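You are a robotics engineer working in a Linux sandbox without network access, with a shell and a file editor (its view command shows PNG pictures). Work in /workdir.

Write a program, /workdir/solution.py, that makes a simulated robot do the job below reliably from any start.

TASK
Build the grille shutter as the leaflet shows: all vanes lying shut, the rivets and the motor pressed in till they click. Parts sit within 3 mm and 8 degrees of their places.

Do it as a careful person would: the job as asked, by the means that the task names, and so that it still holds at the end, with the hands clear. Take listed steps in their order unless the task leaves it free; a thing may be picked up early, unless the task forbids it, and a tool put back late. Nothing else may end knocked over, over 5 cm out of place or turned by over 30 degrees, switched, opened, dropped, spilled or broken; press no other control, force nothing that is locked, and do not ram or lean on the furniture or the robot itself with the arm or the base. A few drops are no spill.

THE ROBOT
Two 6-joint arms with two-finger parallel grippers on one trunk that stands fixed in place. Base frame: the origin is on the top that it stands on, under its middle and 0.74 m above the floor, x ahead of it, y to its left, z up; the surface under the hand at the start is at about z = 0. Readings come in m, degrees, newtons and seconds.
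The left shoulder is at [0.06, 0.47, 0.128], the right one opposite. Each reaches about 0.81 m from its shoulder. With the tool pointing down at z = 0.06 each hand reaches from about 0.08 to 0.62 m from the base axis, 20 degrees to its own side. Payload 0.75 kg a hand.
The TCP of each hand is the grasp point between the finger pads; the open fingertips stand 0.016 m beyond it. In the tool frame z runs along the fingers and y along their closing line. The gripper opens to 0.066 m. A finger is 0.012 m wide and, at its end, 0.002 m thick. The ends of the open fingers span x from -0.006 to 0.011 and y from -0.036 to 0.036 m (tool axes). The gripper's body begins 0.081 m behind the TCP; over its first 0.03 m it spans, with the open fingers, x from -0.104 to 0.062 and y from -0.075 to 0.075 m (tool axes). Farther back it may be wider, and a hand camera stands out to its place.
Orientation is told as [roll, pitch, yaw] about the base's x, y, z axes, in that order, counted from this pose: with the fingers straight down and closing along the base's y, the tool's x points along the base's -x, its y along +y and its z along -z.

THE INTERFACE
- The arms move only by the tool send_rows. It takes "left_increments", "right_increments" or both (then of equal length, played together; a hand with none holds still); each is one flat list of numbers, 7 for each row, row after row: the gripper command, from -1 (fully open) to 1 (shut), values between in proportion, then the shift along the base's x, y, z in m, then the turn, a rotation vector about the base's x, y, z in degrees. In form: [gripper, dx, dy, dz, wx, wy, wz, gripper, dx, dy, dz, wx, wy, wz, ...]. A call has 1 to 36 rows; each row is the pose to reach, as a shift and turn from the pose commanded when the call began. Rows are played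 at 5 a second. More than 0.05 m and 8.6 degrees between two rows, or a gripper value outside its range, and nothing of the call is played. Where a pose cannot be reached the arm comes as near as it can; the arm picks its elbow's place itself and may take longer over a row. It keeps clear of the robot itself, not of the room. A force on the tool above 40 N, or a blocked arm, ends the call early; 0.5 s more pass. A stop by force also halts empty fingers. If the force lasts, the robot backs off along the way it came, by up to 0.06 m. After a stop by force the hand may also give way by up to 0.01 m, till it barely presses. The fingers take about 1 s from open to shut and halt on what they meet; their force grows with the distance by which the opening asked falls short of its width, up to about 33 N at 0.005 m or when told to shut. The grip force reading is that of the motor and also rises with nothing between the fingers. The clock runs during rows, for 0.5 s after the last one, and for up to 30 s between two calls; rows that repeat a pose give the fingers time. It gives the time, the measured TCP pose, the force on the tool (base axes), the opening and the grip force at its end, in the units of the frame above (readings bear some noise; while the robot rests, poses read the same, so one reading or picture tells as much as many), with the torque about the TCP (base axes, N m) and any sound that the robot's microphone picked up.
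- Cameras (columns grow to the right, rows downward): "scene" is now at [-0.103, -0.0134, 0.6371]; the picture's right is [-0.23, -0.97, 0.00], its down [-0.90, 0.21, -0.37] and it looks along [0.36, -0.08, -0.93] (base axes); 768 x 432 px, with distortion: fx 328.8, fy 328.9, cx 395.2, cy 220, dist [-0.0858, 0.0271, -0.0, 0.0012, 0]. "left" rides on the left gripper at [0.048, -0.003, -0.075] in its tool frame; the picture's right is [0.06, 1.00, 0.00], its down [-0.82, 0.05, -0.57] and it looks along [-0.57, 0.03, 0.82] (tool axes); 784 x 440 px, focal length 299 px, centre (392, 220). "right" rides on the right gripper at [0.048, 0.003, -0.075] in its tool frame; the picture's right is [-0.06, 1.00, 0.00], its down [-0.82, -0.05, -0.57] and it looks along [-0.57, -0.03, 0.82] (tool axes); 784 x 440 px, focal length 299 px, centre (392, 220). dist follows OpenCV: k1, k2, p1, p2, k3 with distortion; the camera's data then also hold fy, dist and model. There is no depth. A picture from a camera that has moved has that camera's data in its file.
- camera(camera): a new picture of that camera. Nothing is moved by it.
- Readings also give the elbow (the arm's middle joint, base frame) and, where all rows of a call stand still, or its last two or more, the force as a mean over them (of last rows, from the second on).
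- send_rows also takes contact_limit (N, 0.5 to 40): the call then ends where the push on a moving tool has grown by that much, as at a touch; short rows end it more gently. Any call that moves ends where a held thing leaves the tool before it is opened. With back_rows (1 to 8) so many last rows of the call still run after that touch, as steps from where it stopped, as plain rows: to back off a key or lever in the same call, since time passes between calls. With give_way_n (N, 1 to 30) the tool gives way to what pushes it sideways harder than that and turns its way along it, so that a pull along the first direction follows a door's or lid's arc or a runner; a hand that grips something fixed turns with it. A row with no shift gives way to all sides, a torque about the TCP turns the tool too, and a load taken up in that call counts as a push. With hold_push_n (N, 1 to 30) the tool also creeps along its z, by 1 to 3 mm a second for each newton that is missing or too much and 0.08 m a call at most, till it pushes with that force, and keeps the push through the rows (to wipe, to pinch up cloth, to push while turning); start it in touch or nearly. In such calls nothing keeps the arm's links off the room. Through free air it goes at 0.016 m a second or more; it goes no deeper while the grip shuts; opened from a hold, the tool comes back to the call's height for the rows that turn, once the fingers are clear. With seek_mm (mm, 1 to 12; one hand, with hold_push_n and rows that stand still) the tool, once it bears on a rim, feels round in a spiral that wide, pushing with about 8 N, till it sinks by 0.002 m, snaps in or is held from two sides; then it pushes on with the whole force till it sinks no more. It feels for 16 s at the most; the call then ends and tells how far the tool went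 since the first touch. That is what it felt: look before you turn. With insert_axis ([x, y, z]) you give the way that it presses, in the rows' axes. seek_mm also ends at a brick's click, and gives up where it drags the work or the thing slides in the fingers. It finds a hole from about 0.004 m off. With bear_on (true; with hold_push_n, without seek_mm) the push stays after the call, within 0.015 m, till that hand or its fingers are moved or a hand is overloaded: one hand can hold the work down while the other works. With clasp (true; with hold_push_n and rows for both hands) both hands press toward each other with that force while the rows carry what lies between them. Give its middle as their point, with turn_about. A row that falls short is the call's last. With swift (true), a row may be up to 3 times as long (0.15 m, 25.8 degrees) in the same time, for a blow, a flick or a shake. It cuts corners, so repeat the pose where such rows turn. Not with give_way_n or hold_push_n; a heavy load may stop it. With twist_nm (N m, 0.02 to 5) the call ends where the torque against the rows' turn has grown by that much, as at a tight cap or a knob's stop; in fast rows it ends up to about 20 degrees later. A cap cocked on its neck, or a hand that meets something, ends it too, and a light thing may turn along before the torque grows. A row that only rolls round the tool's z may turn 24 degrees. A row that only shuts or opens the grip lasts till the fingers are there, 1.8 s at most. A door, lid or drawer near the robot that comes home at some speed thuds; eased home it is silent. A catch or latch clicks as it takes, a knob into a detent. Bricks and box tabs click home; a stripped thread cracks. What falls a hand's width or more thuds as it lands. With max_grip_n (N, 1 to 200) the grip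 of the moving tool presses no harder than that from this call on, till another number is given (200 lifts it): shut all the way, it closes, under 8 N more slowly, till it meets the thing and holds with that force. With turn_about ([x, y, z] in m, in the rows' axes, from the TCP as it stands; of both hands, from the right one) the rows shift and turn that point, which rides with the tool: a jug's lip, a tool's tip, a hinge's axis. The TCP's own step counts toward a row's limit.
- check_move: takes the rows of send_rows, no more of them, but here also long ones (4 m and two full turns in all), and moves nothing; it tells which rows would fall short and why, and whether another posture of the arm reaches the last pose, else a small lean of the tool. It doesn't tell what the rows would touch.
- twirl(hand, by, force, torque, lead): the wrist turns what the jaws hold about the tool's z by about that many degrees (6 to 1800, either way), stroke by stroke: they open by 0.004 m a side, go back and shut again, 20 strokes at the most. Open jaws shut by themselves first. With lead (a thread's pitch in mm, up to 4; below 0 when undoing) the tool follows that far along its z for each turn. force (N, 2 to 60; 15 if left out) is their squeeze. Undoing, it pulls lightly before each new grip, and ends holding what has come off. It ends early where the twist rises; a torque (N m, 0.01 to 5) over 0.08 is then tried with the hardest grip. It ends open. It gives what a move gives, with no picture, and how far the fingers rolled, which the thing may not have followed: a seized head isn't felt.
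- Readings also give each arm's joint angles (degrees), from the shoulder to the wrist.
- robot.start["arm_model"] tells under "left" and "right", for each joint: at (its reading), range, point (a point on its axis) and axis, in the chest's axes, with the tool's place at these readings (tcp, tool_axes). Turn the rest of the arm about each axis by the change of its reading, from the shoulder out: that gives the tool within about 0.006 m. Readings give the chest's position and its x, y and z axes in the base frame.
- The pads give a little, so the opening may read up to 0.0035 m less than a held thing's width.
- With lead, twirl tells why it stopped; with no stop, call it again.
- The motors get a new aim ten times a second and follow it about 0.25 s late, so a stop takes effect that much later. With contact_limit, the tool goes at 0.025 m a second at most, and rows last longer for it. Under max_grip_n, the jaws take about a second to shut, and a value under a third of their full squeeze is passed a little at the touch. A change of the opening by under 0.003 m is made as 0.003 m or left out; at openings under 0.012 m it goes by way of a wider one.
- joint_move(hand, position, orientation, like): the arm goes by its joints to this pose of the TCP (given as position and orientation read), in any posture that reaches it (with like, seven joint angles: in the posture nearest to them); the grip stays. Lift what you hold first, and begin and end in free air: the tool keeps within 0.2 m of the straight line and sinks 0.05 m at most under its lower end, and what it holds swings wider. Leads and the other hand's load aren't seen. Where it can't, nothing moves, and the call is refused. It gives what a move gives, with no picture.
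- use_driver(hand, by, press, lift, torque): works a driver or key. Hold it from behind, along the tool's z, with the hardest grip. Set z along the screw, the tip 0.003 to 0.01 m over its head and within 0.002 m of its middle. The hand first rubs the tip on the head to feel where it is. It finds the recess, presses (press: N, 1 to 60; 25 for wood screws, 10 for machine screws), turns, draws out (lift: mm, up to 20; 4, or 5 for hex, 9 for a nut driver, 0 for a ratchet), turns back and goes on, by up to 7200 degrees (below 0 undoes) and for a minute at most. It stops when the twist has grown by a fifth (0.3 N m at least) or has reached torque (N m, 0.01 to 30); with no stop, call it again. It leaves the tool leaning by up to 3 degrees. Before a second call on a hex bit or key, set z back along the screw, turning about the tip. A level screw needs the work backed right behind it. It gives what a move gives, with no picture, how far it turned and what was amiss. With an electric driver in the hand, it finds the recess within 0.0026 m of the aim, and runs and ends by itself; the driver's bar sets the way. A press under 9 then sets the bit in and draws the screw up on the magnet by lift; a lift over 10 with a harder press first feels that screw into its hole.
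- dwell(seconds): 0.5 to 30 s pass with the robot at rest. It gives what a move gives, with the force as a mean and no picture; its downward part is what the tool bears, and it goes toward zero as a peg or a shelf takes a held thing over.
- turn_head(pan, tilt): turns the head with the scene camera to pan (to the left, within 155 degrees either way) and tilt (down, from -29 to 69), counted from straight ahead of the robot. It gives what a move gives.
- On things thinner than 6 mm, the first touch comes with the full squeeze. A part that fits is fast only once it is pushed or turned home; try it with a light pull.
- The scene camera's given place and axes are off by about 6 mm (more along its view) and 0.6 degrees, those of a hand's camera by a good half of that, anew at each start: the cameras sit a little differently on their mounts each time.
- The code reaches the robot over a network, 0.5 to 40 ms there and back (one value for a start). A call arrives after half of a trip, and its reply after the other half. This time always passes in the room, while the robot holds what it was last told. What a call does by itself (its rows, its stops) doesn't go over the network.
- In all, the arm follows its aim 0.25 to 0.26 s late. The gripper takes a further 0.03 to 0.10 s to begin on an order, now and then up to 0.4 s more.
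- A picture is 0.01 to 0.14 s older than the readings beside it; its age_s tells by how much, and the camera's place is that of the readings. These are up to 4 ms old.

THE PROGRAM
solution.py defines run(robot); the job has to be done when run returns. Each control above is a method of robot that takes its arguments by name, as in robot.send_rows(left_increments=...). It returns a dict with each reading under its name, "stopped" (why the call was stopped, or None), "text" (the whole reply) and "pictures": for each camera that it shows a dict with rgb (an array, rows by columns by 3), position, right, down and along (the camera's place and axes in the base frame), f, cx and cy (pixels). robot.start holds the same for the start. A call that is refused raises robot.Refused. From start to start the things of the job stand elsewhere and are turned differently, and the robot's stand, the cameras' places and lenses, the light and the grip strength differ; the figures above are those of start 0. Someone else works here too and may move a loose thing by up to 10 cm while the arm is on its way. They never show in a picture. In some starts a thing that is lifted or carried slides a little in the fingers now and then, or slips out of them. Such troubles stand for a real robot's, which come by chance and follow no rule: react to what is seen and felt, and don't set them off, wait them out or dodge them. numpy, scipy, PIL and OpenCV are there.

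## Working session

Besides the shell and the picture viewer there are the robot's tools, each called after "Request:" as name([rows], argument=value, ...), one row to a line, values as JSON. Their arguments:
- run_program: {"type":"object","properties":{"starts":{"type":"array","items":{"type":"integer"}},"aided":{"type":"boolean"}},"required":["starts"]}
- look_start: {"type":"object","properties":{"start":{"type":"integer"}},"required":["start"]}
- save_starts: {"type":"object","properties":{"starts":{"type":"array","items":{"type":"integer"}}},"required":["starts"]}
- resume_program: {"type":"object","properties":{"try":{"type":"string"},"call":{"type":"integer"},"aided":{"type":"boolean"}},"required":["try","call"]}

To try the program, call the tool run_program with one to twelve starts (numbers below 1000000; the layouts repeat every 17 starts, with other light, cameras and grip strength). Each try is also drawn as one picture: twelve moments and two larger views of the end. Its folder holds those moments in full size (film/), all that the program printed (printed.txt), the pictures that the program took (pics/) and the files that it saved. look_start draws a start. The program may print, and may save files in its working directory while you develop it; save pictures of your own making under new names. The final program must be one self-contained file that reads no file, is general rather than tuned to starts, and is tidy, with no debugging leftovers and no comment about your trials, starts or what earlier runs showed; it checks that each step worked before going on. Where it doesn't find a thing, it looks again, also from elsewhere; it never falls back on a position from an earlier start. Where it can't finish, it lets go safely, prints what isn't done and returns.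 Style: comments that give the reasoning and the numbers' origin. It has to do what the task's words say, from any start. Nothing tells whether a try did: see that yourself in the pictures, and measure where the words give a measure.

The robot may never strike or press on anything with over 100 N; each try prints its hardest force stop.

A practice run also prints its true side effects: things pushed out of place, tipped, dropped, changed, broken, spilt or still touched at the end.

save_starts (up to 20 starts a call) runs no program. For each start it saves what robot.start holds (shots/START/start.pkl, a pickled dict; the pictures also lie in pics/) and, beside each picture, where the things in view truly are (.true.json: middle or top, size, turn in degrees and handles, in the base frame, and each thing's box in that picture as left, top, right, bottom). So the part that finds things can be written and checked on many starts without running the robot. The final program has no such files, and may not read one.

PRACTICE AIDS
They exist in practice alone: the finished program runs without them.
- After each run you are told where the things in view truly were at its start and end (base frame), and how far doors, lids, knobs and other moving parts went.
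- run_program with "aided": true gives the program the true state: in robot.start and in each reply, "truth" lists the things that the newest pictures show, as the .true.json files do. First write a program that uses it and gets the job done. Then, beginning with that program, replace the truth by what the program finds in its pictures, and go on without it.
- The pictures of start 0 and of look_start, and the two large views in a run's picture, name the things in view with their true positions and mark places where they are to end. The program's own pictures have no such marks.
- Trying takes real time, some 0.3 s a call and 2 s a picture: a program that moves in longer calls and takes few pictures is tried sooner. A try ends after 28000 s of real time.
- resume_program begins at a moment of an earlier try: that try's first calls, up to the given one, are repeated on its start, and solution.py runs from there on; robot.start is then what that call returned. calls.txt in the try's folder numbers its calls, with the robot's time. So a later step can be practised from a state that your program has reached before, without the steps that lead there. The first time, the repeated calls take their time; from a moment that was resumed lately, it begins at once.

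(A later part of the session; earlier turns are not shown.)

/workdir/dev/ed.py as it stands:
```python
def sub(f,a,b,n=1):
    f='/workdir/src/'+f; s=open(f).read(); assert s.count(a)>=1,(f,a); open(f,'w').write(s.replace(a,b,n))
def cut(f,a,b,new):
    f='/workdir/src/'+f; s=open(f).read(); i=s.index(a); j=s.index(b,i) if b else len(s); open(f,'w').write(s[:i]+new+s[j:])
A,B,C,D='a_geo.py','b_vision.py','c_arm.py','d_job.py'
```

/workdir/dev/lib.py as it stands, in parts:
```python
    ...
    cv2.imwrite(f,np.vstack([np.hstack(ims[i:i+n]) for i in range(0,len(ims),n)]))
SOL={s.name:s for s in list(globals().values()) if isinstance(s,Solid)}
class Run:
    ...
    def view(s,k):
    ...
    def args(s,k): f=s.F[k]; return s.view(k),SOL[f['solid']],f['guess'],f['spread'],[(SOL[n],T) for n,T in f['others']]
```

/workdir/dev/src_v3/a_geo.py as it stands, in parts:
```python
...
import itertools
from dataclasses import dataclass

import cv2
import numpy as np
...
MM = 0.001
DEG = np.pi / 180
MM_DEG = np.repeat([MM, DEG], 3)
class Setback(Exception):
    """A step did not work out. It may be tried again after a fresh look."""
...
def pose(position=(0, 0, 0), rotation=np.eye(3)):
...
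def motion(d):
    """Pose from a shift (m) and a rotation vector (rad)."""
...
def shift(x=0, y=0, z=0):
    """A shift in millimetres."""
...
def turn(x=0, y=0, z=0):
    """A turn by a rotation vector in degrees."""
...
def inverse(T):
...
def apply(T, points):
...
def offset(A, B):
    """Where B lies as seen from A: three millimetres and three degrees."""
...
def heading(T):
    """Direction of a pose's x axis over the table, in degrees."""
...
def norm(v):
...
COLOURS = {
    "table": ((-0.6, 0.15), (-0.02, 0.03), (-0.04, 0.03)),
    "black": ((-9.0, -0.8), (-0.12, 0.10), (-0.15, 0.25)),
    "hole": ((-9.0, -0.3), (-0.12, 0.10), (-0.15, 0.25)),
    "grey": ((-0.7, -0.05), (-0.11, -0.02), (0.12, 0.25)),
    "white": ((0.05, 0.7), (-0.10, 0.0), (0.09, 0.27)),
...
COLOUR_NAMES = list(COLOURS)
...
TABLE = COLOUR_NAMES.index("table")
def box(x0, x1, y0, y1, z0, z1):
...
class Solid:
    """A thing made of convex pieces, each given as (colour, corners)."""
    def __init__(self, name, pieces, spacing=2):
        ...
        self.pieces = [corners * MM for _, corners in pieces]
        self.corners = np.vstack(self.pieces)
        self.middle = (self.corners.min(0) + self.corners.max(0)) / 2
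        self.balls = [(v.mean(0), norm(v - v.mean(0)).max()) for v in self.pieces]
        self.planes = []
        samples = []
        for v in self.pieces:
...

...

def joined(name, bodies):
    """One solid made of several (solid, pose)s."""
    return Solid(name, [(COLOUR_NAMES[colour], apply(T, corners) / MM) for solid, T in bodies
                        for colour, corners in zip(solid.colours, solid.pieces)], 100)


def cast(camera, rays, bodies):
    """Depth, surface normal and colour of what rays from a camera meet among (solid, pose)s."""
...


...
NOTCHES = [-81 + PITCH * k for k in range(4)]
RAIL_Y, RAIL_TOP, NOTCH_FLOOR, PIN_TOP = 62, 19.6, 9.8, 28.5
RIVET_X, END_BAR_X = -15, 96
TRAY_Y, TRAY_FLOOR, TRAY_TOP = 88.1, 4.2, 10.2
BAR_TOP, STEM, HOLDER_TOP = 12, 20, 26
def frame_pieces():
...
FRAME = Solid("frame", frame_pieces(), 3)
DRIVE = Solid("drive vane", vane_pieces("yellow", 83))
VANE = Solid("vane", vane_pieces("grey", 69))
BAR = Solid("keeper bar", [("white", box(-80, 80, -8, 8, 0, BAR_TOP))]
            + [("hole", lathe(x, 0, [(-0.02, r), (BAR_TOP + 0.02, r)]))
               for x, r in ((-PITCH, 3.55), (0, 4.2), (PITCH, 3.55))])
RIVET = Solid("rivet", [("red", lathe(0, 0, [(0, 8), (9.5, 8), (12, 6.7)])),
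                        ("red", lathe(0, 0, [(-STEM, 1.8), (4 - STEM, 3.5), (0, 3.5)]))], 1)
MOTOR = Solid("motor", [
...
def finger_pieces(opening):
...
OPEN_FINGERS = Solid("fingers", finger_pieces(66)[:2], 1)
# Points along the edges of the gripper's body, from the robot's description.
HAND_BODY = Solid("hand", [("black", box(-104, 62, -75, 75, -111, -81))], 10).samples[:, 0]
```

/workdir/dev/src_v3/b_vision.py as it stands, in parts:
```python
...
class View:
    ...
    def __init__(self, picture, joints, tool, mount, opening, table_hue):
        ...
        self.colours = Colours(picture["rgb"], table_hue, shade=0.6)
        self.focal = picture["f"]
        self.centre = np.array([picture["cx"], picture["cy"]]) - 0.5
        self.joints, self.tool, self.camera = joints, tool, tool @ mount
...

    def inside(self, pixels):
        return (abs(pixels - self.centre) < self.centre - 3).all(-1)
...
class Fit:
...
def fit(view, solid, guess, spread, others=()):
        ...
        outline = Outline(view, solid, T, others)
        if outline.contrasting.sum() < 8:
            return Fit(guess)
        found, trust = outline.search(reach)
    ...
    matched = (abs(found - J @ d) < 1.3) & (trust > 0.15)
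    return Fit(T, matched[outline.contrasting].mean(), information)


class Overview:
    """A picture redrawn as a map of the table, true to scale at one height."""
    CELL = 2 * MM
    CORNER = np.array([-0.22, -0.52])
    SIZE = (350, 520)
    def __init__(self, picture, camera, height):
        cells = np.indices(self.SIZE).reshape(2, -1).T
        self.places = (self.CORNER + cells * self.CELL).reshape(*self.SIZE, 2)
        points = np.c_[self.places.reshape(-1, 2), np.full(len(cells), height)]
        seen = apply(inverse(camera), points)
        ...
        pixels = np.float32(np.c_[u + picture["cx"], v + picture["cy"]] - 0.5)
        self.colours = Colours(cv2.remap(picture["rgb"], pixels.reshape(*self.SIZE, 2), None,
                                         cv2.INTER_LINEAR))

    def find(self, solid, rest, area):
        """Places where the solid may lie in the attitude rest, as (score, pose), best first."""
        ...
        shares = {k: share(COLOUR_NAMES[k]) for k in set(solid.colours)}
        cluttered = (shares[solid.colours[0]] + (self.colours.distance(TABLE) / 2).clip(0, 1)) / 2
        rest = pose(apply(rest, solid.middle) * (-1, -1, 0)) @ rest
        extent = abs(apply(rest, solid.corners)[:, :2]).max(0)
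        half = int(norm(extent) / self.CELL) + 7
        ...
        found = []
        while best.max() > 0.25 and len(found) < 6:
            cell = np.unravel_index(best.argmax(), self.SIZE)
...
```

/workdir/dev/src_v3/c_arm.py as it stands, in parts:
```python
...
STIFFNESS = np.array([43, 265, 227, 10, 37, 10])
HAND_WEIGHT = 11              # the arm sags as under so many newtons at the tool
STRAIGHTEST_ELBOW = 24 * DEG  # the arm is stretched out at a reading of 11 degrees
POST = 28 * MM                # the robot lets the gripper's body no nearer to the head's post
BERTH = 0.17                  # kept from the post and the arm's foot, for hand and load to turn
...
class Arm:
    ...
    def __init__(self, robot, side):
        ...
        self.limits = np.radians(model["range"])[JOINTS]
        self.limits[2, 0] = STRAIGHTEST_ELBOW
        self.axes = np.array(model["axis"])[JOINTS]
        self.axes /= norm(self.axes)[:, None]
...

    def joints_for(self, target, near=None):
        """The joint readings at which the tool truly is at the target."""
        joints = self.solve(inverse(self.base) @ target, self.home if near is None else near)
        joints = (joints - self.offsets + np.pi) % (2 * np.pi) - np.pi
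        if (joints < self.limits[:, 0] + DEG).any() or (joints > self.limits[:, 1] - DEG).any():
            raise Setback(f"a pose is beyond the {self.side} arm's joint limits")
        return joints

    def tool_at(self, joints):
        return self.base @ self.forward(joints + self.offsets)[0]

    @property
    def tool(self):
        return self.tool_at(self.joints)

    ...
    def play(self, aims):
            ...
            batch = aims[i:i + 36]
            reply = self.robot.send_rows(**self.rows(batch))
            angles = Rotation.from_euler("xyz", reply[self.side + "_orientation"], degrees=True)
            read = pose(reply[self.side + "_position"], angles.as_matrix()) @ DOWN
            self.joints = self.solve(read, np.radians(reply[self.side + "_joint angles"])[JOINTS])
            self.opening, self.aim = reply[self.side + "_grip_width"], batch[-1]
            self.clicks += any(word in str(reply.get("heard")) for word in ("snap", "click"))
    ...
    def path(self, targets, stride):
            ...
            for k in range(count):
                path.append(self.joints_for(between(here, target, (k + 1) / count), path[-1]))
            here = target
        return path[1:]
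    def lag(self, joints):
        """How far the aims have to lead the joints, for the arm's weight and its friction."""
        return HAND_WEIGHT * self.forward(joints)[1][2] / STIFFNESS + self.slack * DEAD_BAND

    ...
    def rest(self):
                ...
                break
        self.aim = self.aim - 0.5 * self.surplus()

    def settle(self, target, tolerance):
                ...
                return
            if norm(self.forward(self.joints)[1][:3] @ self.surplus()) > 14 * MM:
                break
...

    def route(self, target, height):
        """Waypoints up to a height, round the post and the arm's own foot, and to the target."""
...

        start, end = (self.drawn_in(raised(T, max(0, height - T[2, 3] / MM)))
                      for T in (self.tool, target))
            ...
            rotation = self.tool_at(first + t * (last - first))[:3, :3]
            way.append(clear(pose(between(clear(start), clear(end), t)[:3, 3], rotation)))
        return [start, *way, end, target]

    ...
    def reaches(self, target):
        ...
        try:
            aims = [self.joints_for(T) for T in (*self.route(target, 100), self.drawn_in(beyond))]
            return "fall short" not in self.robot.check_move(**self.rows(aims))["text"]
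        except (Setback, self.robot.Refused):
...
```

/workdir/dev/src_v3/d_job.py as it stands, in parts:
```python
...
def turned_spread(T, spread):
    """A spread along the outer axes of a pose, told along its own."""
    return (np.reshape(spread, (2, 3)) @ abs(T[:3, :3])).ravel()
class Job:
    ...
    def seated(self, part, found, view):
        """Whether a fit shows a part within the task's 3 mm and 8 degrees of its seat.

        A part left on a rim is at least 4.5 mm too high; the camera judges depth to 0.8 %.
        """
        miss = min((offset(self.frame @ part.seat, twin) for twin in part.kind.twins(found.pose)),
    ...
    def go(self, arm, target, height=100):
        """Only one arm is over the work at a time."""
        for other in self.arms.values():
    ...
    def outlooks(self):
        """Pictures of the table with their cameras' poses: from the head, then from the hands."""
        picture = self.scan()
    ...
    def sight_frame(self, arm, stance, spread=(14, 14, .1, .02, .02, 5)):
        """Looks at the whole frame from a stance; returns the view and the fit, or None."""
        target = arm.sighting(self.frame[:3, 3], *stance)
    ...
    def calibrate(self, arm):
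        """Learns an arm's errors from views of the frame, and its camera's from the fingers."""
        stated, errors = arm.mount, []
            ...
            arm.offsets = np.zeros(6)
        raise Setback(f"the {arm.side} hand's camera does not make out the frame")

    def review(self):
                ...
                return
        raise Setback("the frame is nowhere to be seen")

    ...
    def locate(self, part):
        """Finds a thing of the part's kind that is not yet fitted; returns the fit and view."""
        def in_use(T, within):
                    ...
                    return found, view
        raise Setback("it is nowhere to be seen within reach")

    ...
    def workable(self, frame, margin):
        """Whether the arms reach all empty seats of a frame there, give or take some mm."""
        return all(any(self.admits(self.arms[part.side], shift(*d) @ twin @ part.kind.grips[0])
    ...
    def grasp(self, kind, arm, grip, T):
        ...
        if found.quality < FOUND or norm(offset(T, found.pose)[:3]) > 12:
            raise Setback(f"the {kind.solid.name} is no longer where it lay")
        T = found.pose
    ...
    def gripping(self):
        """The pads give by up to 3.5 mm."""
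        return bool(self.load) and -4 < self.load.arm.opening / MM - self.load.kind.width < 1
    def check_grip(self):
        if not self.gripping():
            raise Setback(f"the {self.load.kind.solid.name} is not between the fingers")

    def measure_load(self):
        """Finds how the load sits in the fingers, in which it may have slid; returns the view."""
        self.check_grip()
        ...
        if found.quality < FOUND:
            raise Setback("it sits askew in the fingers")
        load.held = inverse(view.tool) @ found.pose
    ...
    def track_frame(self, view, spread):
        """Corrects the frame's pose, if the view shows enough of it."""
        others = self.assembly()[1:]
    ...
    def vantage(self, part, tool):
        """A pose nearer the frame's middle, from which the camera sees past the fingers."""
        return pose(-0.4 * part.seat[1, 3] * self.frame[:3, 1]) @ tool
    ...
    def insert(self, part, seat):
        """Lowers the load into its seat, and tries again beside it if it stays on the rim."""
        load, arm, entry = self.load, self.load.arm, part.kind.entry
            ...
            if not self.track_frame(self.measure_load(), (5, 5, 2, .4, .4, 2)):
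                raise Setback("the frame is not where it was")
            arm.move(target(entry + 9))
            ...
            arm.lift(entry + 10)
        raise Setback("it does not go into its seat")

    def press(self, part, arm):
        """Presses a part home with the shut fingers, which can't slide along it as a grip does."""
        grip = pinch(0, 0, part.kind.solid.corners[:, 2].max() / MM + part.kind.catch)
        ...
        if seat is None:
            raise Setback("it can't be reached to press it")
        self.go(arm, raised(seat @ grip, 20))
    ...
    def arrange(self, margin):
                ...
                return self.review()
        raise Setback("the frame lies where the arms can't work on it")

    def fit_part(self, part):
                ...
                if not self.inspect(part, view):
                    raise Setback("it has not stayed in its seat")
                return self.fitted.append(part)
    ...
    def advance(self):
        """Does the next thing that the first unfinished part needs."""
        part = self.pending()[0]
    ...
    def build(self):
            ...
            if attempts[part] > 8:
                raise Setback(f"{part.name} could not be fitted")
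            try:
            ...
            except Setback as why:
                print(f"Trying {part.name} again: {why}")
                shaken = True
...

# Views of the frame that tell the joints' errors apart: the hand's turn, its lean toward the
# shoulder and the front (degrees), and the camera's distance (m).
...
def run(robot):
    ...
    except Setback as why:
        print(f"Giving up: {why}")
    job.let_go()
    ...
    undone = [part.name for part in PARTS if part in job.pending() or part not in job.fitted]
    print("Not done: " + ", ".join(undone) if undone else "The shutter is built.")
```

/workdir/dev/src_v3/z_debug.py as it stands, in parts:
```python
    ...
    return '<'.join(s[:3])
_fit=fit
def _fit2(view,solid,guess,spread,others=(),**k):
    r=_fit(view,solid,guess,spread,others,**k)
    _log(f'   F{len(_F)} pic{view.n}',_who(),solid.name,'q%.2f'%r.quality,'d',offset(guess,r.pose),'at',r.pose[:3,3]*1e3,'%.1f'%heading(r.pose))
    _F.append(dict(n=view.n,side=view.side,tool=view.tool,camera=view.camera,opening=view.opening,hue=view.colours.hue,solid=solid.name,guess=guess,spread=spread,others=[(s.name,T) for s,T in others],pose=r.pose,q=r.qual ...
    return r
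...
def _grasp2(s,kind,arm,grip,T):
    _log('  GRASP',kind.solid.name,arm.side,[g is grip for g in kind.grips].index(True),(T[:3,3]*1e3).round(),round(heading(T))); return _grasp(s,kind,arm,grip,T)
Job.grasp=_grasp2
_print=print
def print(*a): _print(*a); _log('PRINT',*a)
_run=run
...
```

View /workdir/dev/a.png

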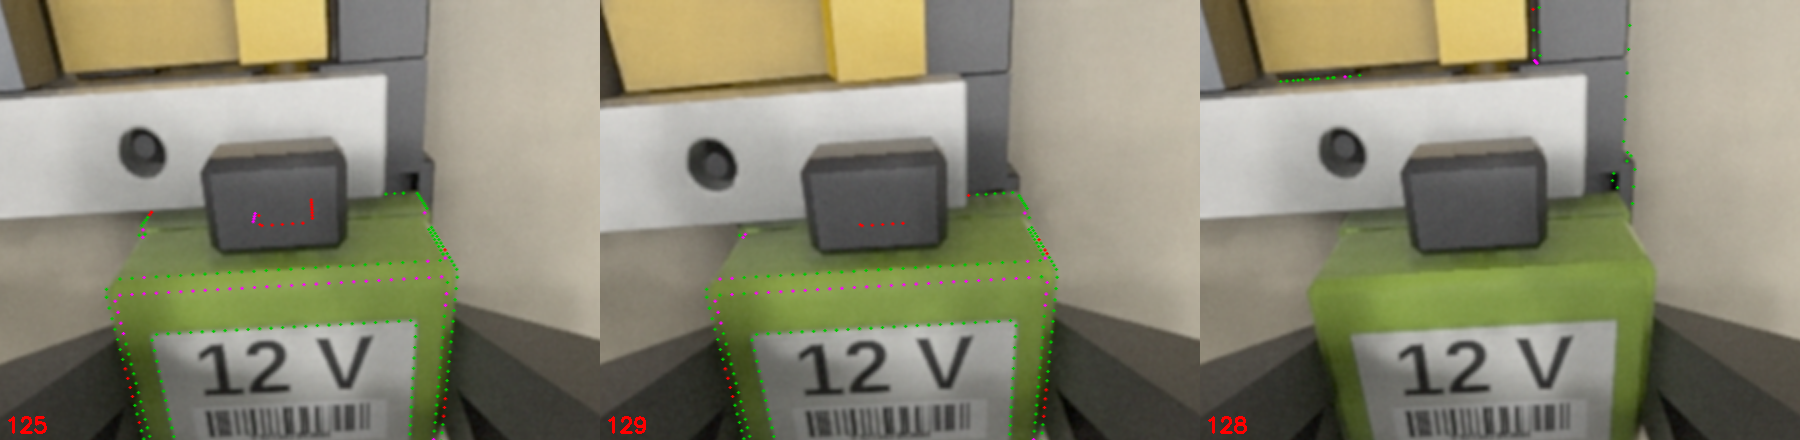

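```bash
cd /workdir; python - <<'E'
exec(open('dev/ed.py').read())
sub(A,'''def cast(camera''','''def intrusion(points, bodies):
    """How many mm the deepest of the points lies in the table or in one of the (solid, pose)s."""
    depth = -points[:, 2].min()
    for solid, T in bodies:
        local = apply(inverse(T), points)
        for planes in solid.planes:
            depth = max(depth, -(local @ planes[:, :3].T + planes[:, 3]).max(1).min())
    return depth / MM


def cast(camera''')
sub(A,"solid.pieces)], 100)","solid.pieces)], 3)")
sub(B,'''class Overview:''','''def likeness(view, solid, T, others):
    """How much better the picture's colours are explained with the solid there than without."""
    corners = view.project(apply(inverse(view.camera) @ T, solid.corners))
    low, high = corners.min(0), corners.max(0)
    pixels = low + np.indices((40, 40)).reshape(2, -1).T / 39 * (high - low)
    pixels = pixels[view.inside(pixels)]
    misfit = np.minimum(3, [view.colours.distance(k)[view.index(pixels)]
                            for k in range(len(COLOURS))])
    without, with_it = (misfit[view.expect(pixels, bodies), np.arange(len(pixels))].sum()
                        for bodies in (others, [(solid, T), *others]))
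    return (without - with_it) * np.prod(high - low) / 40 ** 2


class Overview:''')
sub(B,'''    def inside(self, pixels):''','''    def expect(self, pixels, bodies):
        """The colours that these (solid, pose)s and the hand would give the pixels."""
        return cast(self.camera, self.rays(pixels), [*bodies, (self.hand, self.tool)])[2]

    def inside(self, pixels):''')
E
cat > dev/q1.py <<'E'
exec(open('/workdir/dev/lib.py').read())
import re
for d in sorted(glob.glob('/workdir/runs/020*')):
    r=Run(d.split('/')[-1]); L=open(d+'/log.txt').read()
    ks=[int(k) for k in re.findall(r'F(\d+) pic\d+ fit_loose<recognise\S* motor',L)]
    for n in sorted({r.F[k]['n'] for k in ks})[:2]:
        kk=[k for k in ks if r.F[k]['n']==n and r.F[k]['q']>.55]
        if not kk: continue
        v,S,g,sp,o=r.args(kk[0])
        print(d[-7:],n,sorted({(round(heading(r.F[k]['pose'])/5)*5,round(float(r.F[k]['q']),2),int(likeness(v,S,r.F[k]['pose'],o)/100)) for k in kk})[:7])
    ks=[int(k) for k,q in re.findall(r'F(\d+) pic\d+ inspect<review\S* vane q(\S+)',L) if float(q)<.7][:4]
    for k in ks:
        v,S,g,sp,o=r.args(k); ol=Outline(v,S,r.F[k]['pose'],o); f,w=ol.search(2); m=(abs(f)<1.3)&(w>.15)
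        print('   vane',k,'%.2f'%r.F[k]['q'],ol.contrasting.sum(),len(m),'%.2f'%m.mean())
E
python dev/q1.py; cat dev/lag.py
```

```text
start10 428 [(-80, 0.89, 246), (-80, 0.9, 246), (100, 0.9, 193), (100, 0.91, 193)]
start10 572 [(-80, 0.94, 250), (-80, 0.95, 251), (100, 0.94, 202)]
   vane 190 0.62 38 144 0.90
   vane 191 0.59 46 152 0.88
   vane 250 0.54 20 124 0.90
   vane 251 0.61 22 130 0.88
_start2 463 [(-75, 0.95, 221), (105, 0.86, 174), (105, 0.9, 173), (105, 0.9, 174)]
   vane 140 0.42 22 128 0.91
_start3 447 [(-90, 0.96, 201), (90, 0.86, 158)]
   vane 139 0.68 31 136 0.93
   vane 129 0.37 45 153 0.81
   vane 130 0.49 58 166 0.82
   vane 157 0.69 35 144 0.92
   vane 229 0.45 31 139 0.87
_start6 498 [(-80, 0.92, 227), (-80, 0.93, 227), (-80, 0.93, 228), (100, 0.87, 175)]
   vane 144 0.44 29 134 0.91
   vane 145 0.00 28 133 0.56
_start8 517 [(-115, 0.94, 250), (65, 0.89, 198), (65, 0.89, 199)]
   vane 149 0.59 50 156 0.87
_start9 431 [(-75, 0.93, 219), (-75, 0.94, 219), (105, 0.86, 175), (105, 0.87, 176), (105, 0.88, 175)]
   vane 137 0.66 44 150 0.90
   vane 138 0.60 45 151 0.88
exec(open('/workdir/dev/lib.py').read())
r=Run(sys.argv[1]); lo,hi=map(int,sys.argv[2:4])
for a,b in zip(r.P,r.P[1:]):
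  if lo<=b['n']<=hi: print(b['n'],b['who'][:10].ljust(10),len(b['aims']),(b['T'][:3,3]*1e3).round(1),'q',(b['q'][1:3]/DEG).round(),'dq',(b['q']-a['q'])[:5]/DEG,'lag',(b['aim']-b['q'])[:5]/DEG,'tau',(b['J'].T@b['F'])[:3])
```

```bash
cd /workdir; cat > dev/sag.py <<'E'
exec(open('/workdir/dev/lib.py').read())
X=[];Y=[];S=[]
for d in sorted(glob.glob('/workdir/runs/020*')):
    r=Run(d.split('/')[-1]); st=pickle.load(open(f"/workdir/shots/{d.split('start')[-1]}/start.pkl",'rb'))
    rb=type('R',(),dict(start=st)); arm=Arm(rb,'left'); w=arm.wrist
    for a,b in zip(r.P,r.P[1:]):
        if b['who'].startswith('rest') and a['who'].startswith('follow') and len(a['aims'])>3:
            T,J=b['T'],b['J']; R=T[:3,:3]; z=np.array([0,0,1.])
            f=[J[2]+J[3:].T@np.cross(R@w,z)]+[J[3:].T@np.cross(R[:,k],z) for k in range(3)]
            A=np.array(a['aims']); s=np.zeros(6)
            for dq in np.diff(A,axis=0): s=(s+dq/(DEAD_BAND+.05*DEG)).clip(-1,1)
            X.append(np.c_[np.array(f).T/STIFFNESS[:,None],s*DEG,np.sin(b['q'][1])/STIFFNESS]); Y.append(b['aim']-b['q'])
X=np.array(X);Y=np.array(Y);print(len(X),w)
for j,c in ((0,[4]),(1,[0,3,4,5]),(1,[0,3,4]),(2,[0,3,4]),(3,[1,3,4]),(4,[1,3,4]),(5,[1,2,4])):
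    x=np.linalg.lstsq(X[:,j,c],Y[:,j],rcond=None)[0]; print(j,c,x.round(3),'res %.2f'%((X[:,j,c]@x-Y[:,j]).std()/DEG),'of %.2f'%(Y[:,j].std()/DEG))
E
python dev/sag.py
```

```text
859 [-0.  -0.  -0.2]
0 [4] [0.12] res 0.64 of 0.66
1 [0, 3, 4, 5] [12.36 -0.79  0.31  1.14] res 0.60 of 0.67
1 [0, 3, 4] [12.04 -0.15  0.34] res 0.60 of 0.67
2 [0, 3, 4] [12.38  1.74  0.48] res 0.66 of 0.82
3 [1, 3, 4] [-0.02  0.57  0.03] res 1.09 of 1.17
4 [1, 3, 4] [-0.25 -0.26  0.2 ] res 0.94 of 0.98
5 [1, 2, 4] [0.18 0.05 0.77] res 1.01 of 1.29
```

```bash
cd /workdir; sed -n '8,10p' runs/020_start9/calls.txt | cut -c1-300; ls runs/020_start9 runs/015_start0; for n in 013 014 015; do sed "s/runs\/020/runs\/$n/" dev/sag.py > dev/sag2.py; python dev/sag2.py 2>&1 | tail -8; done
```

```text
8 14.2 s send_rows
9 14.9 s send_rows
10 14.9 s camera
runs/015_start0:
calls.txt
film
film.png
fits.pkl
log.txt
pics
printed.txt
solution.py

runs/020_start9:
calls.txt
film
film.png
fits.pkl
log.txt
pics
printed.txt
solution.py
0 [-0.   0.  -0.2]
Traceback (most recent call last):
  File "/workdir/dev/sag2.py", line 15, in <module>
    x=np.linalg.lstsq(X[:,j,c],Y[:,j],rcond=None)[0]; print(j,c,x.round(3),'res %.2f'%((X[:,j,c]@x-Y[:,j]).std()/DEG),'of %.2f'%(Y[:,j].std()/DEG))
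                      ~^^^^^^^
IndexError: too many indices for array: array is 1-dimensional, but 3 were indexed
0 [-0.  -0.  -0.2]
Traceback (most recent call last):
  File "/workdir/dev/sag2.py", line 15, in <module>
    x=np.linalg.lstsq(X[:,j,c],Y[:,j],rcond=None)[0]; print(j,c,x.round(3),'res %.2f'%((X[:,j,c]@x-Y[:,j]).std()/DEG),'of %.2f'%(Y[:,j].std()/DEG))
                      ~^^^^^^^
IndexError: too many indices for array: array is 1-dimensional, but 3 were indexed
107 [-0.  -0.  -0.2]
0 [4] [0.31] res 0.21 of 0.38
1 [0, 3, 4, 5] [11.26  0.69  0.41  0.25] res 0.31 of 0.46
1 [0, 3, 4] [11.18  0.73  0.42] res 0.31 of 0.46
2 [0, 3, 4] [11.83  1.2   0.55] res 0.36 of 0.60
3 [1, 3, 4] [-0.03  0.15  0.12] res 0.30 of 0.38
4 [1, 3, 4] [ 0.11 -0.42  0.19] res 0.38 of 0.40
5 [1, 2, 4] [0.1  0.05 0.34] res 0.31 of 0.51
```

```bash
cd /workdir; python - <<'E'
exec(open('dev/ed.py').read())
sub(A,"from dataclasses import dataclass\n","from dataclasses import dataclass\nfrom functools import lru_cache\n")
cut(A,"def joined(","def intrusion","")
cut(A,"# Points along the edges of the gripper's body",None,'''# Points along the edges of the gripper's body, of its camera and of the wrist behind them.
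HAND_BODY = Solid("hand", [("black", corners) for corners in (
    box(-104, 62, -75, 75, -111, -81), box(50, 66, -24, 24, -81, -62),
    box(-45, 45, -45, 45, -245, -111))], 15).samples[:, 0]
FINGER_EDGES = Solid("fingers", finger_pieces(2)[:2], 4).samples[:, 0]


def finger_points(opening, length):
    """Points along the edges of the fingers' last millimetres."""
    points = FINGER_EDGES[FINGER_EDGES[:, 2] > (FINGERTIP - length) * MM]
    return points + np.sign(points) * (0, (opening / 2 - 1) * MM, 0)


''')
sub(B,"return Fit(T, matched[outline.contrasting].mean(), information)","return Fit(T, max(matched[outline.contrasting].mean(), matched.mean()), information)")
sub(B,'''        if outline.contrasting.sum() < 8:
            return Fit(guess)''','''        if len(outline.points) < 20 or not outline.contrasting.any():
            return Fit(guess)''')
sub(B,"        self.focal = picture[\"f\"]\n","        self.picture, self.focal = picture, picture[\"f\"]\n")
cut(B,"    CORNER = np.array","        points = np.c_[self.places",'''
    def __init__(self, picture, camera, height, middle=(0.13, 0), size=(350, 520), hue=None):
        cells = np.indices(size).reshape(2, -1).T
        self.size, self.corner = size, middle - np.multiply(size, self.CELL / 2)
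        self.places = (self.corner + cells * self.CELL).reshape(*size, 2)
''')
sub(B,'''pixels.reshape(*self.SIZE, 2), None,
                                         cv2.INTER_LINEAR))''','''pixels.reshape(*size, 2), None,
                                         cv2.INTER_LINEAR), hue)''')
sub(B,"self.SIZE","self.size",9); sub(B,"self.CORNER","self.corner",9)
sub(B,"def find(self, solid, rest, area):","def find(self, solid, rest, area=1, crowding=1):")
sub(B,'''        cluttered = (shares[solid.colours[0]] + (self.colours.distance(TABLE) / 2).clip(0, 1)) / 2
''','''        cluttered = (shares[solid.colours[0]]
                     + crowding * (self.colours.distance(TABLE) / 2).clip(0, 1)) / 2
''')
sub(B,"while best.max() > 0.25 and","while best.max() > 0.15 and")

sub(C,"HAND_WEIGHT = 11              # the arm sags as under so many newtons at the tool\n","# Shoulder and elbow sag as under so many newtons at the tool; the other joints hardly do.\nWEIGHT = np.array([0, 11.2, 11.6, 0, 0, 0])\n")
sub(C,"HAND_WEIGHT *","WEIGHT *")
sub(C,"self.aim - 0.5 * self.surplus()","self.aim - 0.3 * self.surplus()")
sub(C,"> 14 * MM","> 12 * MM")
sub(C,"        self.limits[2, 0] = STRAIGHTEST_ELBOW\n","        self.limits[[2, 4], 0] = STRAIGHTEST_ELBOW, STRAIGHTEST_WRIST\n")
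sub(C,"POST = 28","STRAIGHTEST_WRIST = 15 * DEG  # near 0 the forearm would have to spin round\nPOST = 28")
cut(C,"    def joints_for(","    def tool_at",'''    def joints_for(self, target, near=None):
        """The joint readings at which the tool truly is at the target."""
        joints = self.solve(inverse(self.base) @ target, self.home if near is None else near)
        return (joints - self.offsets + np.pi) % (2 * np.pi) - np.pi

    def bends_to(self, target):
        """Whether the joints' ranges allow the pose, with 4 degrees to spare."""
        try:
            joints = self.joints_for(target)
        except Setback:
            return False
        return ((self.limits - joints[:, None]) * (-1, 1) > 4 * DEG).all()

''')
sub(C,'''            reply = self.robot.send_rows(**self.rows(batch))
''','''            try:
                reply = self.robot.send_rows(**self.rows(batch))
            except self.robot.Refused as refusal:
                raise Setback(f"the robot refuses a move: {refusal}") from None
''')
sub(C,'''                path.append(self.joints_for(between(here, target, (k + 1) / count), path[-1]))
''','''                joints = self.joints_for(between(here, target, (k + 1) / count), path[-1])
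                path.append(joints.clip(self.limits[:, 0], self.limits[:, 1] - DEG))
''')
cut(C,"    def route(self","        start, end = (self.drawn_in",'''    def kept_off(self, T):
        """The pose, moved level out of the berths of the post and of the arm's own foot."""
        place = T[:3, 3].copy()
        for centre in (np.zeros(2), self.shoulder):
            away = place[:2] - centre
            place[:2] = centre + away * max(1, BERTH / norm(away))
        return self.drawn_in(pose(place, T[:3, :3]))

    def route(self, target, height):
        """Waypoints up to a height, round the post and the arm's own foot, and to the target."""
''')
sub(C,'''            way.append(clear(pose(between(clear(start), clear(end), t)[:3, 3], rotation)))
''','''            place = between(self.kept_off(start), self.kept_off(end), t)[:3, 3]
            way.append(self.kept_off(pose(place, rotation)))
''')
sub(C,'''        try:
            aims = [self.joints_for(T)''','''        if not self.bends_to(target):
            return False
        try:
            aims = [self.joints_for(T)''')
E
cat > src/d_parts.py <<'E'


# ------------------------------------------------------------------- the parts and their grips

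@dataclass(eq=False)
class Grip:
    tool: np.ndarray  # the tool's pose on the thing
    width: float      # mm between the pads


def pinches(points, width, depth, yaws, leans=(0, 22, -22), rolls=(0,)):
    """Grips whose fingertips reach past a point of a thing by depth, the plainest first.

    At no yaw the fingers close along the thing's x and the camera is on its -y side. A lean
    turns the tool about the closing line, a roll tilts that line.
    """
    return [Grip(shift(*point) @ turn(z=yaw) @ turn(y=roll) @ turn(z=90) @ DOWN @ turn(y=-lean)
                 @ shift(z=depth) @ inverse(TIPS), width)
            for roll, lean, yaw, point in itertools.product(rolls, leans, yaws, points)]


def lying(solid, *attitudes, air=0):
    """The solid's poses in these attitudes, with its lowest point on the table or just over it."""
    return [raised(T, air - apply(T, solid.corners)[:, 2].min() / MM) for T in attitudes]


@dataclass(eq=False)
class Kind:
    """How one sort of thing is handled."""
    solid: Solid
    grips: list
    rests: list = ()     # how it may lie: as laid out, then as it may have fallen
    landings: list = ()  # how it may be let go on the table, the most useful first
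    entry: float = 0     # mm above its seat at which it first meets the work
    catch: float = 0     # mm above its seat at which it waits to be pressed
    symmetry: int = 1    # in how many turns about its own z it counts as the same

    def twins(self, T):
        return [T @ turn(z=360 * k / self.symmetry) for k in range(self.symmetry)]


@dataclass(eq=False)
class Part:
    name: str
    kind: Kind
    side: str         # the arm on whose side it is laid out
    seat: np.ndarray  # its pose in the frame


UPRIGHT = np.eye(4)
ALL_ROUND = sorted(np.arange(180, -180, -22.5), key=abs)


def vane_kind(solid, rib_z):
    """A vane is taken by its rib, or by a stub if it has fallen over.

    Its weight brings it upright from a tilt of up to 57 degrees backward or 81 forward.
    """
    return Kind(solid,
                pinches([(0, y, rib_z) for y in (-16, 16, -42, 42)], 12, 3, (0, 180))
                + pinches([(0, 64, 3.5)], 7, 1.5, [0], [0], ALL_ROUND)
                + pinches([(0, -64, 3.5)], 7, 1.5, [180], [0], ALL_ROUND),
                lying(solid, UPRIGHT, turn(y=-90), turn(y=155)),
                lying(solid, UPRIGHT) + lying(solid, turn(y=-40), turn(y=62), turn(y=155), air=3),
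                RAIL_TOP - NOTCH_FLOOR)


# The drive vane is taken higher up its rib, so that the fingers clear the frame's end bar.
DRIVES, VANES = vane_kind(DRIVE, 15), vane_kind(VANE, 12)
# The fingers go between the vanes' ribs. A bar on edge falls flat once tilted by 37 degrees.
BAR_POINTS = [(x, 0, 6) for x in (5, -44, 44, -68, 68)]
BARS = Kind(BAR,
            pinches(BAR_POINTS, 16, 3, [90]) + pinches(BAR_POINTS, 12, 2, [90], rolls=(90, -90)),
            lying(BAR, UPRIGHT, turn(x=90)),
            lying(BAR, UPRIGHT) + lying(BAR, turn(x=41), air=4) + lying(BAR, turn(x=90)),
            PIN_TOP - RAIL_TOP, symmetry=2)
# A fallen rivet is taken with the hand leaning one way, and set in with it leaning the other.
RIVETS = Kind(RIVET,
              pinches([(0, 0, 6.5)], 16, 4, [0], (*ALL_ROUND, 40, -40, 50, -50)),
              [shift(z=HOLDER_TOP)] + lying(RIVET, turn(x=90), turn(x=180)),
              lying(RIVET, turn(x=90), turn(x=40)), STEM, 1.5, 8)
MOTORS = Kind(MOTOR,
              pinches([(0, 0, 22)], 44, 4, (0, 180), ALL_ROUND)
              + pinches(itertools.product((-16, 16), [0], (11, 28)), 34, 3, (90, -90), ALL_ROUND),
              lying(MOTOR, UPRIGHT, turn(x=90), turn(y=90), turn(y=-90), turn(x=180), turn(x=-60)),
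              lying(MOTOR, UPRIGHT, turn(x=90), turn(y=90), turn(y=-90), turn(x=180)), 13, 1.5)
# The frame is slid by its end bar, of which the last vane's blade leaves only the top free.
FRAMES = Kind(FRAME, pinches([(END_BAR_X, y, z) for z in (11, 18) for y in (0, 30, -30)],
                             13.5, 3, (0, 180)))

PARTS = [
    Part("the drive vane", DRIVES, "left", shift(NOTCHES[0], 0, NOTCH_FLOOR)),
    *(Part(f"grey vane {k}", VANES, "left", shift(NOTCHES[k], 0, NOTCH_FLOOR)) for k in (1, 2, 3)),
    *(Part(f"the {which} {kind.solid.name}", kind, "right", shift(RIVET_X, y, z))
      for kind, z in ((BARS, RAIL_TOP), (RIVETS, RAIL_TOP + BAR_TOP))
      for which, y in (("far", RAIL_Y), ("near", -RAIL_Y))),
    Part("the motor", MOTORS, "right", shift(NOTCHES[0], TRAY_Y, TRAY_FLOOR)),
]


@lru_cache
def shutter(*parts):
    """The frame with these parts in it, as one solid."""
    return Solid("shutter", frame_pieces() + [
        (COLOUR_NAMES[colour], apply(part.seat, corners) / MM) for part in parts
        for colour, corners in zip(part.kind.solid.colours, part.kind.solid.pieces)])


E
rm src/d_job.py; sed -i "s/A,B,C,D=.*/A,B,C,P,D='a_geo.py','b_vision.py','c_arm.py','d_parts.py','e_job.py'/" dev/ed.py
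cat > src/e_job.py <<'E'
# -------------------------------------------------------------------------------- the job

CARRY = 55    # mm of air under a carried part; the tallest thing passed is 44 mm high
FOUND = 0.6   # fits of a thing that is there score 0.7 to 1, fits of nothing below 0.5
# Views of the frame that tell the joints' errors apart: the hand's turn, its lean toward the
# shoulder and the front (degrees), and the camera's distance (m).
STANCES = ((90, 10, 0, 0.28), (90, 35, 0, 0.30), (170, 25, 0, 0.22), (135, 10, 15, 0.16),
           (45, 15, 30, 0.2), (0, 25, 10, 0.27), (0, 35, 0, 0.17), (0, 8, 0, 0.16))


@dataclass
class Load:
    kind: Kind
    arm: Arm
    width: float
    held: np.ndarray    # its pose in the tool
    origin: np.ndarray  # where it was taken from


def turned_spread(T, spread):
    """A spread along the outer axes of a pose, told along its own."""
    return (np.reshape(spread, (2, 3)) @ abs(T[:3, :3])).ravel()


def spun(solid, T, degrees):
    """The pose, turned about the vertical through the solid's middle."""
    middle = pose(apply(T, solid.middle))
    return middle @ turn(z=degrees) @ inverse(middle) @ T


class Job:
    def __init__(self, robot):
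        self.robot = robot
        self.arms = {side: Arm(robot, side) for side in ("left", "right")}
        self.bench = self.frame = self.load = None
        self.fitted = []    # parts seen in their seats
        self.clicked = []   # parts heard to click home
        self.strays = {}    # the points where parts that have gone amiss were last known to be
        self.blocked = []   # poses that the hand could not get to

    def pending(self):
        return [part for part in PARTS
                if part not in (self.clicked if part.kind.catch else self.fitted)]

    def assembly(self, without=None):
        return [(shutter(*(part for part in self.fitted if part is not without)), self.frame)]

    def around(self, kind, T):
        """What is known to lie near a thing at this pose."""
        in_holder = kind is RIVETS and T[2, 2] > 0.95 and abs(T[2, 3] / MM - HOLDER_TOP) < 4
        return self.assembly() * (kind is not FRAMES) + [(SOCKET, T)] * bool(in_holder)

    def go(self, arm, target, height=100):
        """Only one arm is over the work at a time."""
        for other in self.arms.values():
            if other is not arm:
                other.park()
        arm.travel(arm.drawn_in(target), height)

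    # ---- finding the frame

    def outlooks(self):
        """Pictures of the table with their cameras' poses: from the head, then from the hands."""
        for arm in self.arms.values():
            arm.park()
        picture = self.robot.camera(camera="scene")["pictures"]["scene"]
        self.bench = Bench(picture)
        yield picture, camera_pose(picture)
        for y, arm in itertools.product((0, 0.25), self.arms.values()):
            target = arm.sighting((0.18, y * arm.sign, 0), 60, 15, 0, 0.32)
            if arm.reaches(target):
                self.go(arm, target)
                yield arm.picture(), arm.tool @ arm.mount

    def candidates(self, solid, rests):
        """Rough poses of things that look like the solid, as a list for each outlook."""
        for picture, camera in self.outlooks():
            found = []
            for rest in rests:
                height = 0.8 * apply(rest, solid.corners)[:, 2].max()
                found += Overview(picture, camera, height).find(solid, rest, self.bench.area)
            yield [T for _, T in sorted(found, key=lambda f: -f[0])]

    def sight_frame(self, arm, stance, spread):
        """Looks at the whole frame from a stance; returns the view and the fit, or None."""
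        target = arm.sighting(self.frame[:3, 3], *stance)
        if not (self.bench.clears(apply(target, HAND_BODY)) and arm.reaches(target)):
            return None
        self.go(arm, target, 0)
        view = arm.look()
        found = fit(view, *self.assembly()[0], spread)
        return (view, found) if found.quality > FOUND else None

    def calibrate(self, arm):
        """Learns an arm's errors from views of the frame, and its camera's from the fingers."""
        stated, errors = arm.mount, []
        for places in filter(None, self.candidates(FRAME, [UPRIGHT])):
            self.frame, sightings = places[0], []
            for stance in STANCES:
                sighting = self.sight_frame(arm, stance, (18, 18, 12, 3, 3, 5))
                if sighting:
                    sightings.append(sighting)
                    view = sighting[0]
                    fingers = fit(view, OPEN_FINGERS, view.camera @ inverse(stated),
                                  (4, 4, 6, .3, .3, .3))
                    if fingers.quality > FOUND:
                        errors.append(offset(stated, inverse(fingers.pose) @ view.camera))
                    mount = stated @ motion(np.median(errors or [np.zeros(6)], axis=0) * MM_DEG)
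                    self.frame, worst = arm.calibrate(sightings, places[0], mount)
            if len(sightings) >= 5 and worst < 4:
                arm.table_hue = np.median([view.colours.hue for view, _ in sightings], axis=0)
                return self.frame
            arm.offsets = np.zeros(6)
        raise Setback(f"the {arm.side} hand's camera does not make out the frame")

    def views_of_frame(self):
        """Finds the frame afresh, and yields views of it from one side after the other."""
        for places in filter(None, self.candidates(shutter(*self.fitted), [UPRIGHT])):
            self.frame, seen = places[0], False
            for stance, side in itertools.product((STANCES[0], STANCES[5]), ("right", "left")):
                sighting = self.sight_frame(self.arms[side], stance, (12, 12, .3, .05, .05, 4))
                if sighting:
                    self.frame, seen = sighting[1].pose, True
                    yield sighting[0]
            if seen:
                return
        raise Setback("the frame is nowhere to be seen")

    def track_frame(self, view, spread):
        """Corrects the frame's pose, if the view shows enough of it."""
        others = [(self.load.kind.solid, view.tool @ self.load.held)] if self.load else []
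        found = fit(view, *self.assembly()[0], spread, others)
        if found.quality > FOUND:
            self.frame = found.pose
        return found.quality > FOUND

    # ---- checking the work

    def seated(self, part, found, view):
        """Whether a fit shows a part within the task's 3 mm and 8 degrees of its seat.

        A part left on a rim is at least 4.5 mm too high; the camera judges depth to 0.8 %.
        """
        miss = min((offset(self.frame @ part.seat, twin) for twin in part.kind.twins(found.pose)),
                   key=lambda d: norm(d[3:]))
        doubt = 0.008 * norm(offset(view.camera, found.pose)[:3])
        return (found.quality > FOUND and norm(miss[:2]) < 2.8
                and abs(miss[2]) < 1.5 + doubt + part.kind.catch
                and norm(miss[3:5 if part.kind is RIVETS else 6]) < 6)

    def inspect(self, part, view):
        found = fit(view, part.kind.solid, self.frame @ part.seat, (1.5, 1.5, 2, 1.5, 1.5, 1.5),
                    self.assembly(without=part))
        return self.seated(part, found, view)

    def review(self):
        """Returns the fitted parts that no view shows in their seats, and takes them up again."""
        # A dropped part may hide them, so they are not judged until it has been picked up.
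        doubtful = [] if self.strays else self.fitted
        for view in self.views_of_frame():
            doubtful = [part for part in doubtful if not self.inspect(part, view)]
            if not doubtful:
                break
        for part in doubtful:
            # What has clicked, or lies under a seated part, can't have come out.
            covered = not part.kind.catch and any(
                other.seat[2, 3] > part.seat[2, 3] and other.seat[1, 3] * part.seat[1, 3] >= 0
                for other in self.fitted if other not in doubtful)
            if not covered and part not in self.clicked:
                self.fitted.remove(part)
                self.strays[part] = apply(self.frame @ part.seat, part.kind.solid.middle)
        return doubtful

    # ---- finding loose parts

    def look_down_on(self, point, side):
        """A view of a point from 0.2 m above it, clear of the fingers; None if out of reach."""
        for arm in sorted(self.arms.values(), key=lambda arm: arm.side != side):
            for yaw in (0, -45, -90, 45, -135, 90):
                wanted = pose(point) @ turn(z=yaw * arm.sign) @ shift(-20, 0, 100) @ DOWN
                target = arm.kept_off(wanted)
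                if (abs(offset(wanted, target)[:2]) < (30, 110)).all() and (
                        self.bench.clears(apply(target, HAND_BODY)) and arm.reaches(target)):
                    self.go(arm, target)
                    return arm.look()
        return None

    def recognise(self, view, kind, point):
        """The fit that best explains a view of a loose thing near a point, or None.

        It is sought as it was laid out, then as it may have fallen, then on top of other things.
        """
        solid, fits = kind.solid, []
        for rests, height in ((kind.rests[:1], 0), (kind.rests[1:], 0),
                              (kind.rests, 8), (kind.rests, 18), (kind.rests, 29)):
            tilt = min(18, 0.7 / norm(solid.corners - solid.middle).max()) if height else 1
            for rest in (raised(rest, height) for rest in rests):
                top = 0.8 * apply(rest, solid.corners)[:, 2].max()
                overview = Overview(view.picture, view.camera, top, point[:2], (170, 170),
                                    view.colours.hue)
                near = norm(overview.places - point[:2]) < 45 * MM
                for _, rough in overview.find(solid, rest, near, 0.3)[:2]:
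                    # The map tells neither a thing's two ends apart nor the motor's sides.
                    for angle in range(0, 360, 45 if kind is MOTORS else 180):
                        guess = spun(solid, rough, angle)
                        spread = turned_spread(guess, (8, 8, 5 if height else 2, tilt, tilt, 12))
                        found = fit(view, solid, guess, spread, self.around(kind, guess))
                        others = self.around(kind, found.pose)
                        if found.quality > FOUND and intrusion(
                                apply(found.pose, solid.core), self.assembly()) < 1.5:
                            fits.append((likeness(view, solid, found.pose, others), found))
            match, best = max(fits, key=lambda f: f[0] * f[1].quality ** 2, default=(0, None))
            if match > 0.75 and best.quality > 0.88:
                break
        return best if match > 0.15 and best.quality > 0.7 else None

    def locate(self, part):
        """Finds a thing of the part's kind that is not yet fitted; returns the fit and view."""
        def points():
            if part in self.strays:
                yield self.strays[part]
            for places in self.candidates(solid, part.kind.rests[:2]):
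                # The parts already fitted show up as well, so the frame is searched last.
                places = sorted(places[:6], key=lambda T: (
                    abs(offset(self.frame, T)[:2]) < (100, 90)).all())
                distinct = []
                for point in (apply(T, solid.middle) for T in places):
                    if all(norm(point - other) > 35 * MM for other in distinct):
                        distinct.append(point)
                yield from distinct[:4]

        solid = part.kind.solid
        for point in points():
            view = self.look_down_on(point, part.side)
            found = view and self.recognise(view, part.kind, point)
            if found:
                return found, view
        self.strays.pop(part, None)
        raise Setback("it is nowhere to be seen within reach")

    # ---- choosing grips and places

    def admits(self, arm, tool):
        return self.bench.clears(apply(tool, HAND_BODY)) and arm.spans(raised(tool, 20))

    def holds(self, kind, arm, grip, T):
        """The twins of a pose at which there is room for a grip, the easiest on the wrist first."""
        outward = T[:2, 3] - arm.shoulder
        outward = outward / norm(outward) + (1, 0)
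        for twin in sorted(kind.twins(T), key=lambda twin: (twin @ grip.tool)[:2, 0] @ outward):
            tool = twin @ grip.tool
            # Beyond a lean of 54 degrees the hand lies on the table whichever side is down.
            if tool[2, 2] < -np.cos(54 * DEG) and self.admits(arm, tool):
                fingers = np.vstack([finger_points(grip.width + gap, 45) for gap in (3, 11)])
                if (intrusion(apply(tool, fingers), [(kind.solid, twin), *self.around(kind, twin)])
                        < 0 and arm.bends_to(tool)):
                    yield twin

    def picks(self, kind, arm, T, view):
        """The (grip, pose)s in which an arm can take a thing, without the doubtful if possible."""
        def doubtful(grip, twin):
            """Something unknown shows where a finger is to go, or the hand got stuck there."""
            tool = twin @ grip.tool
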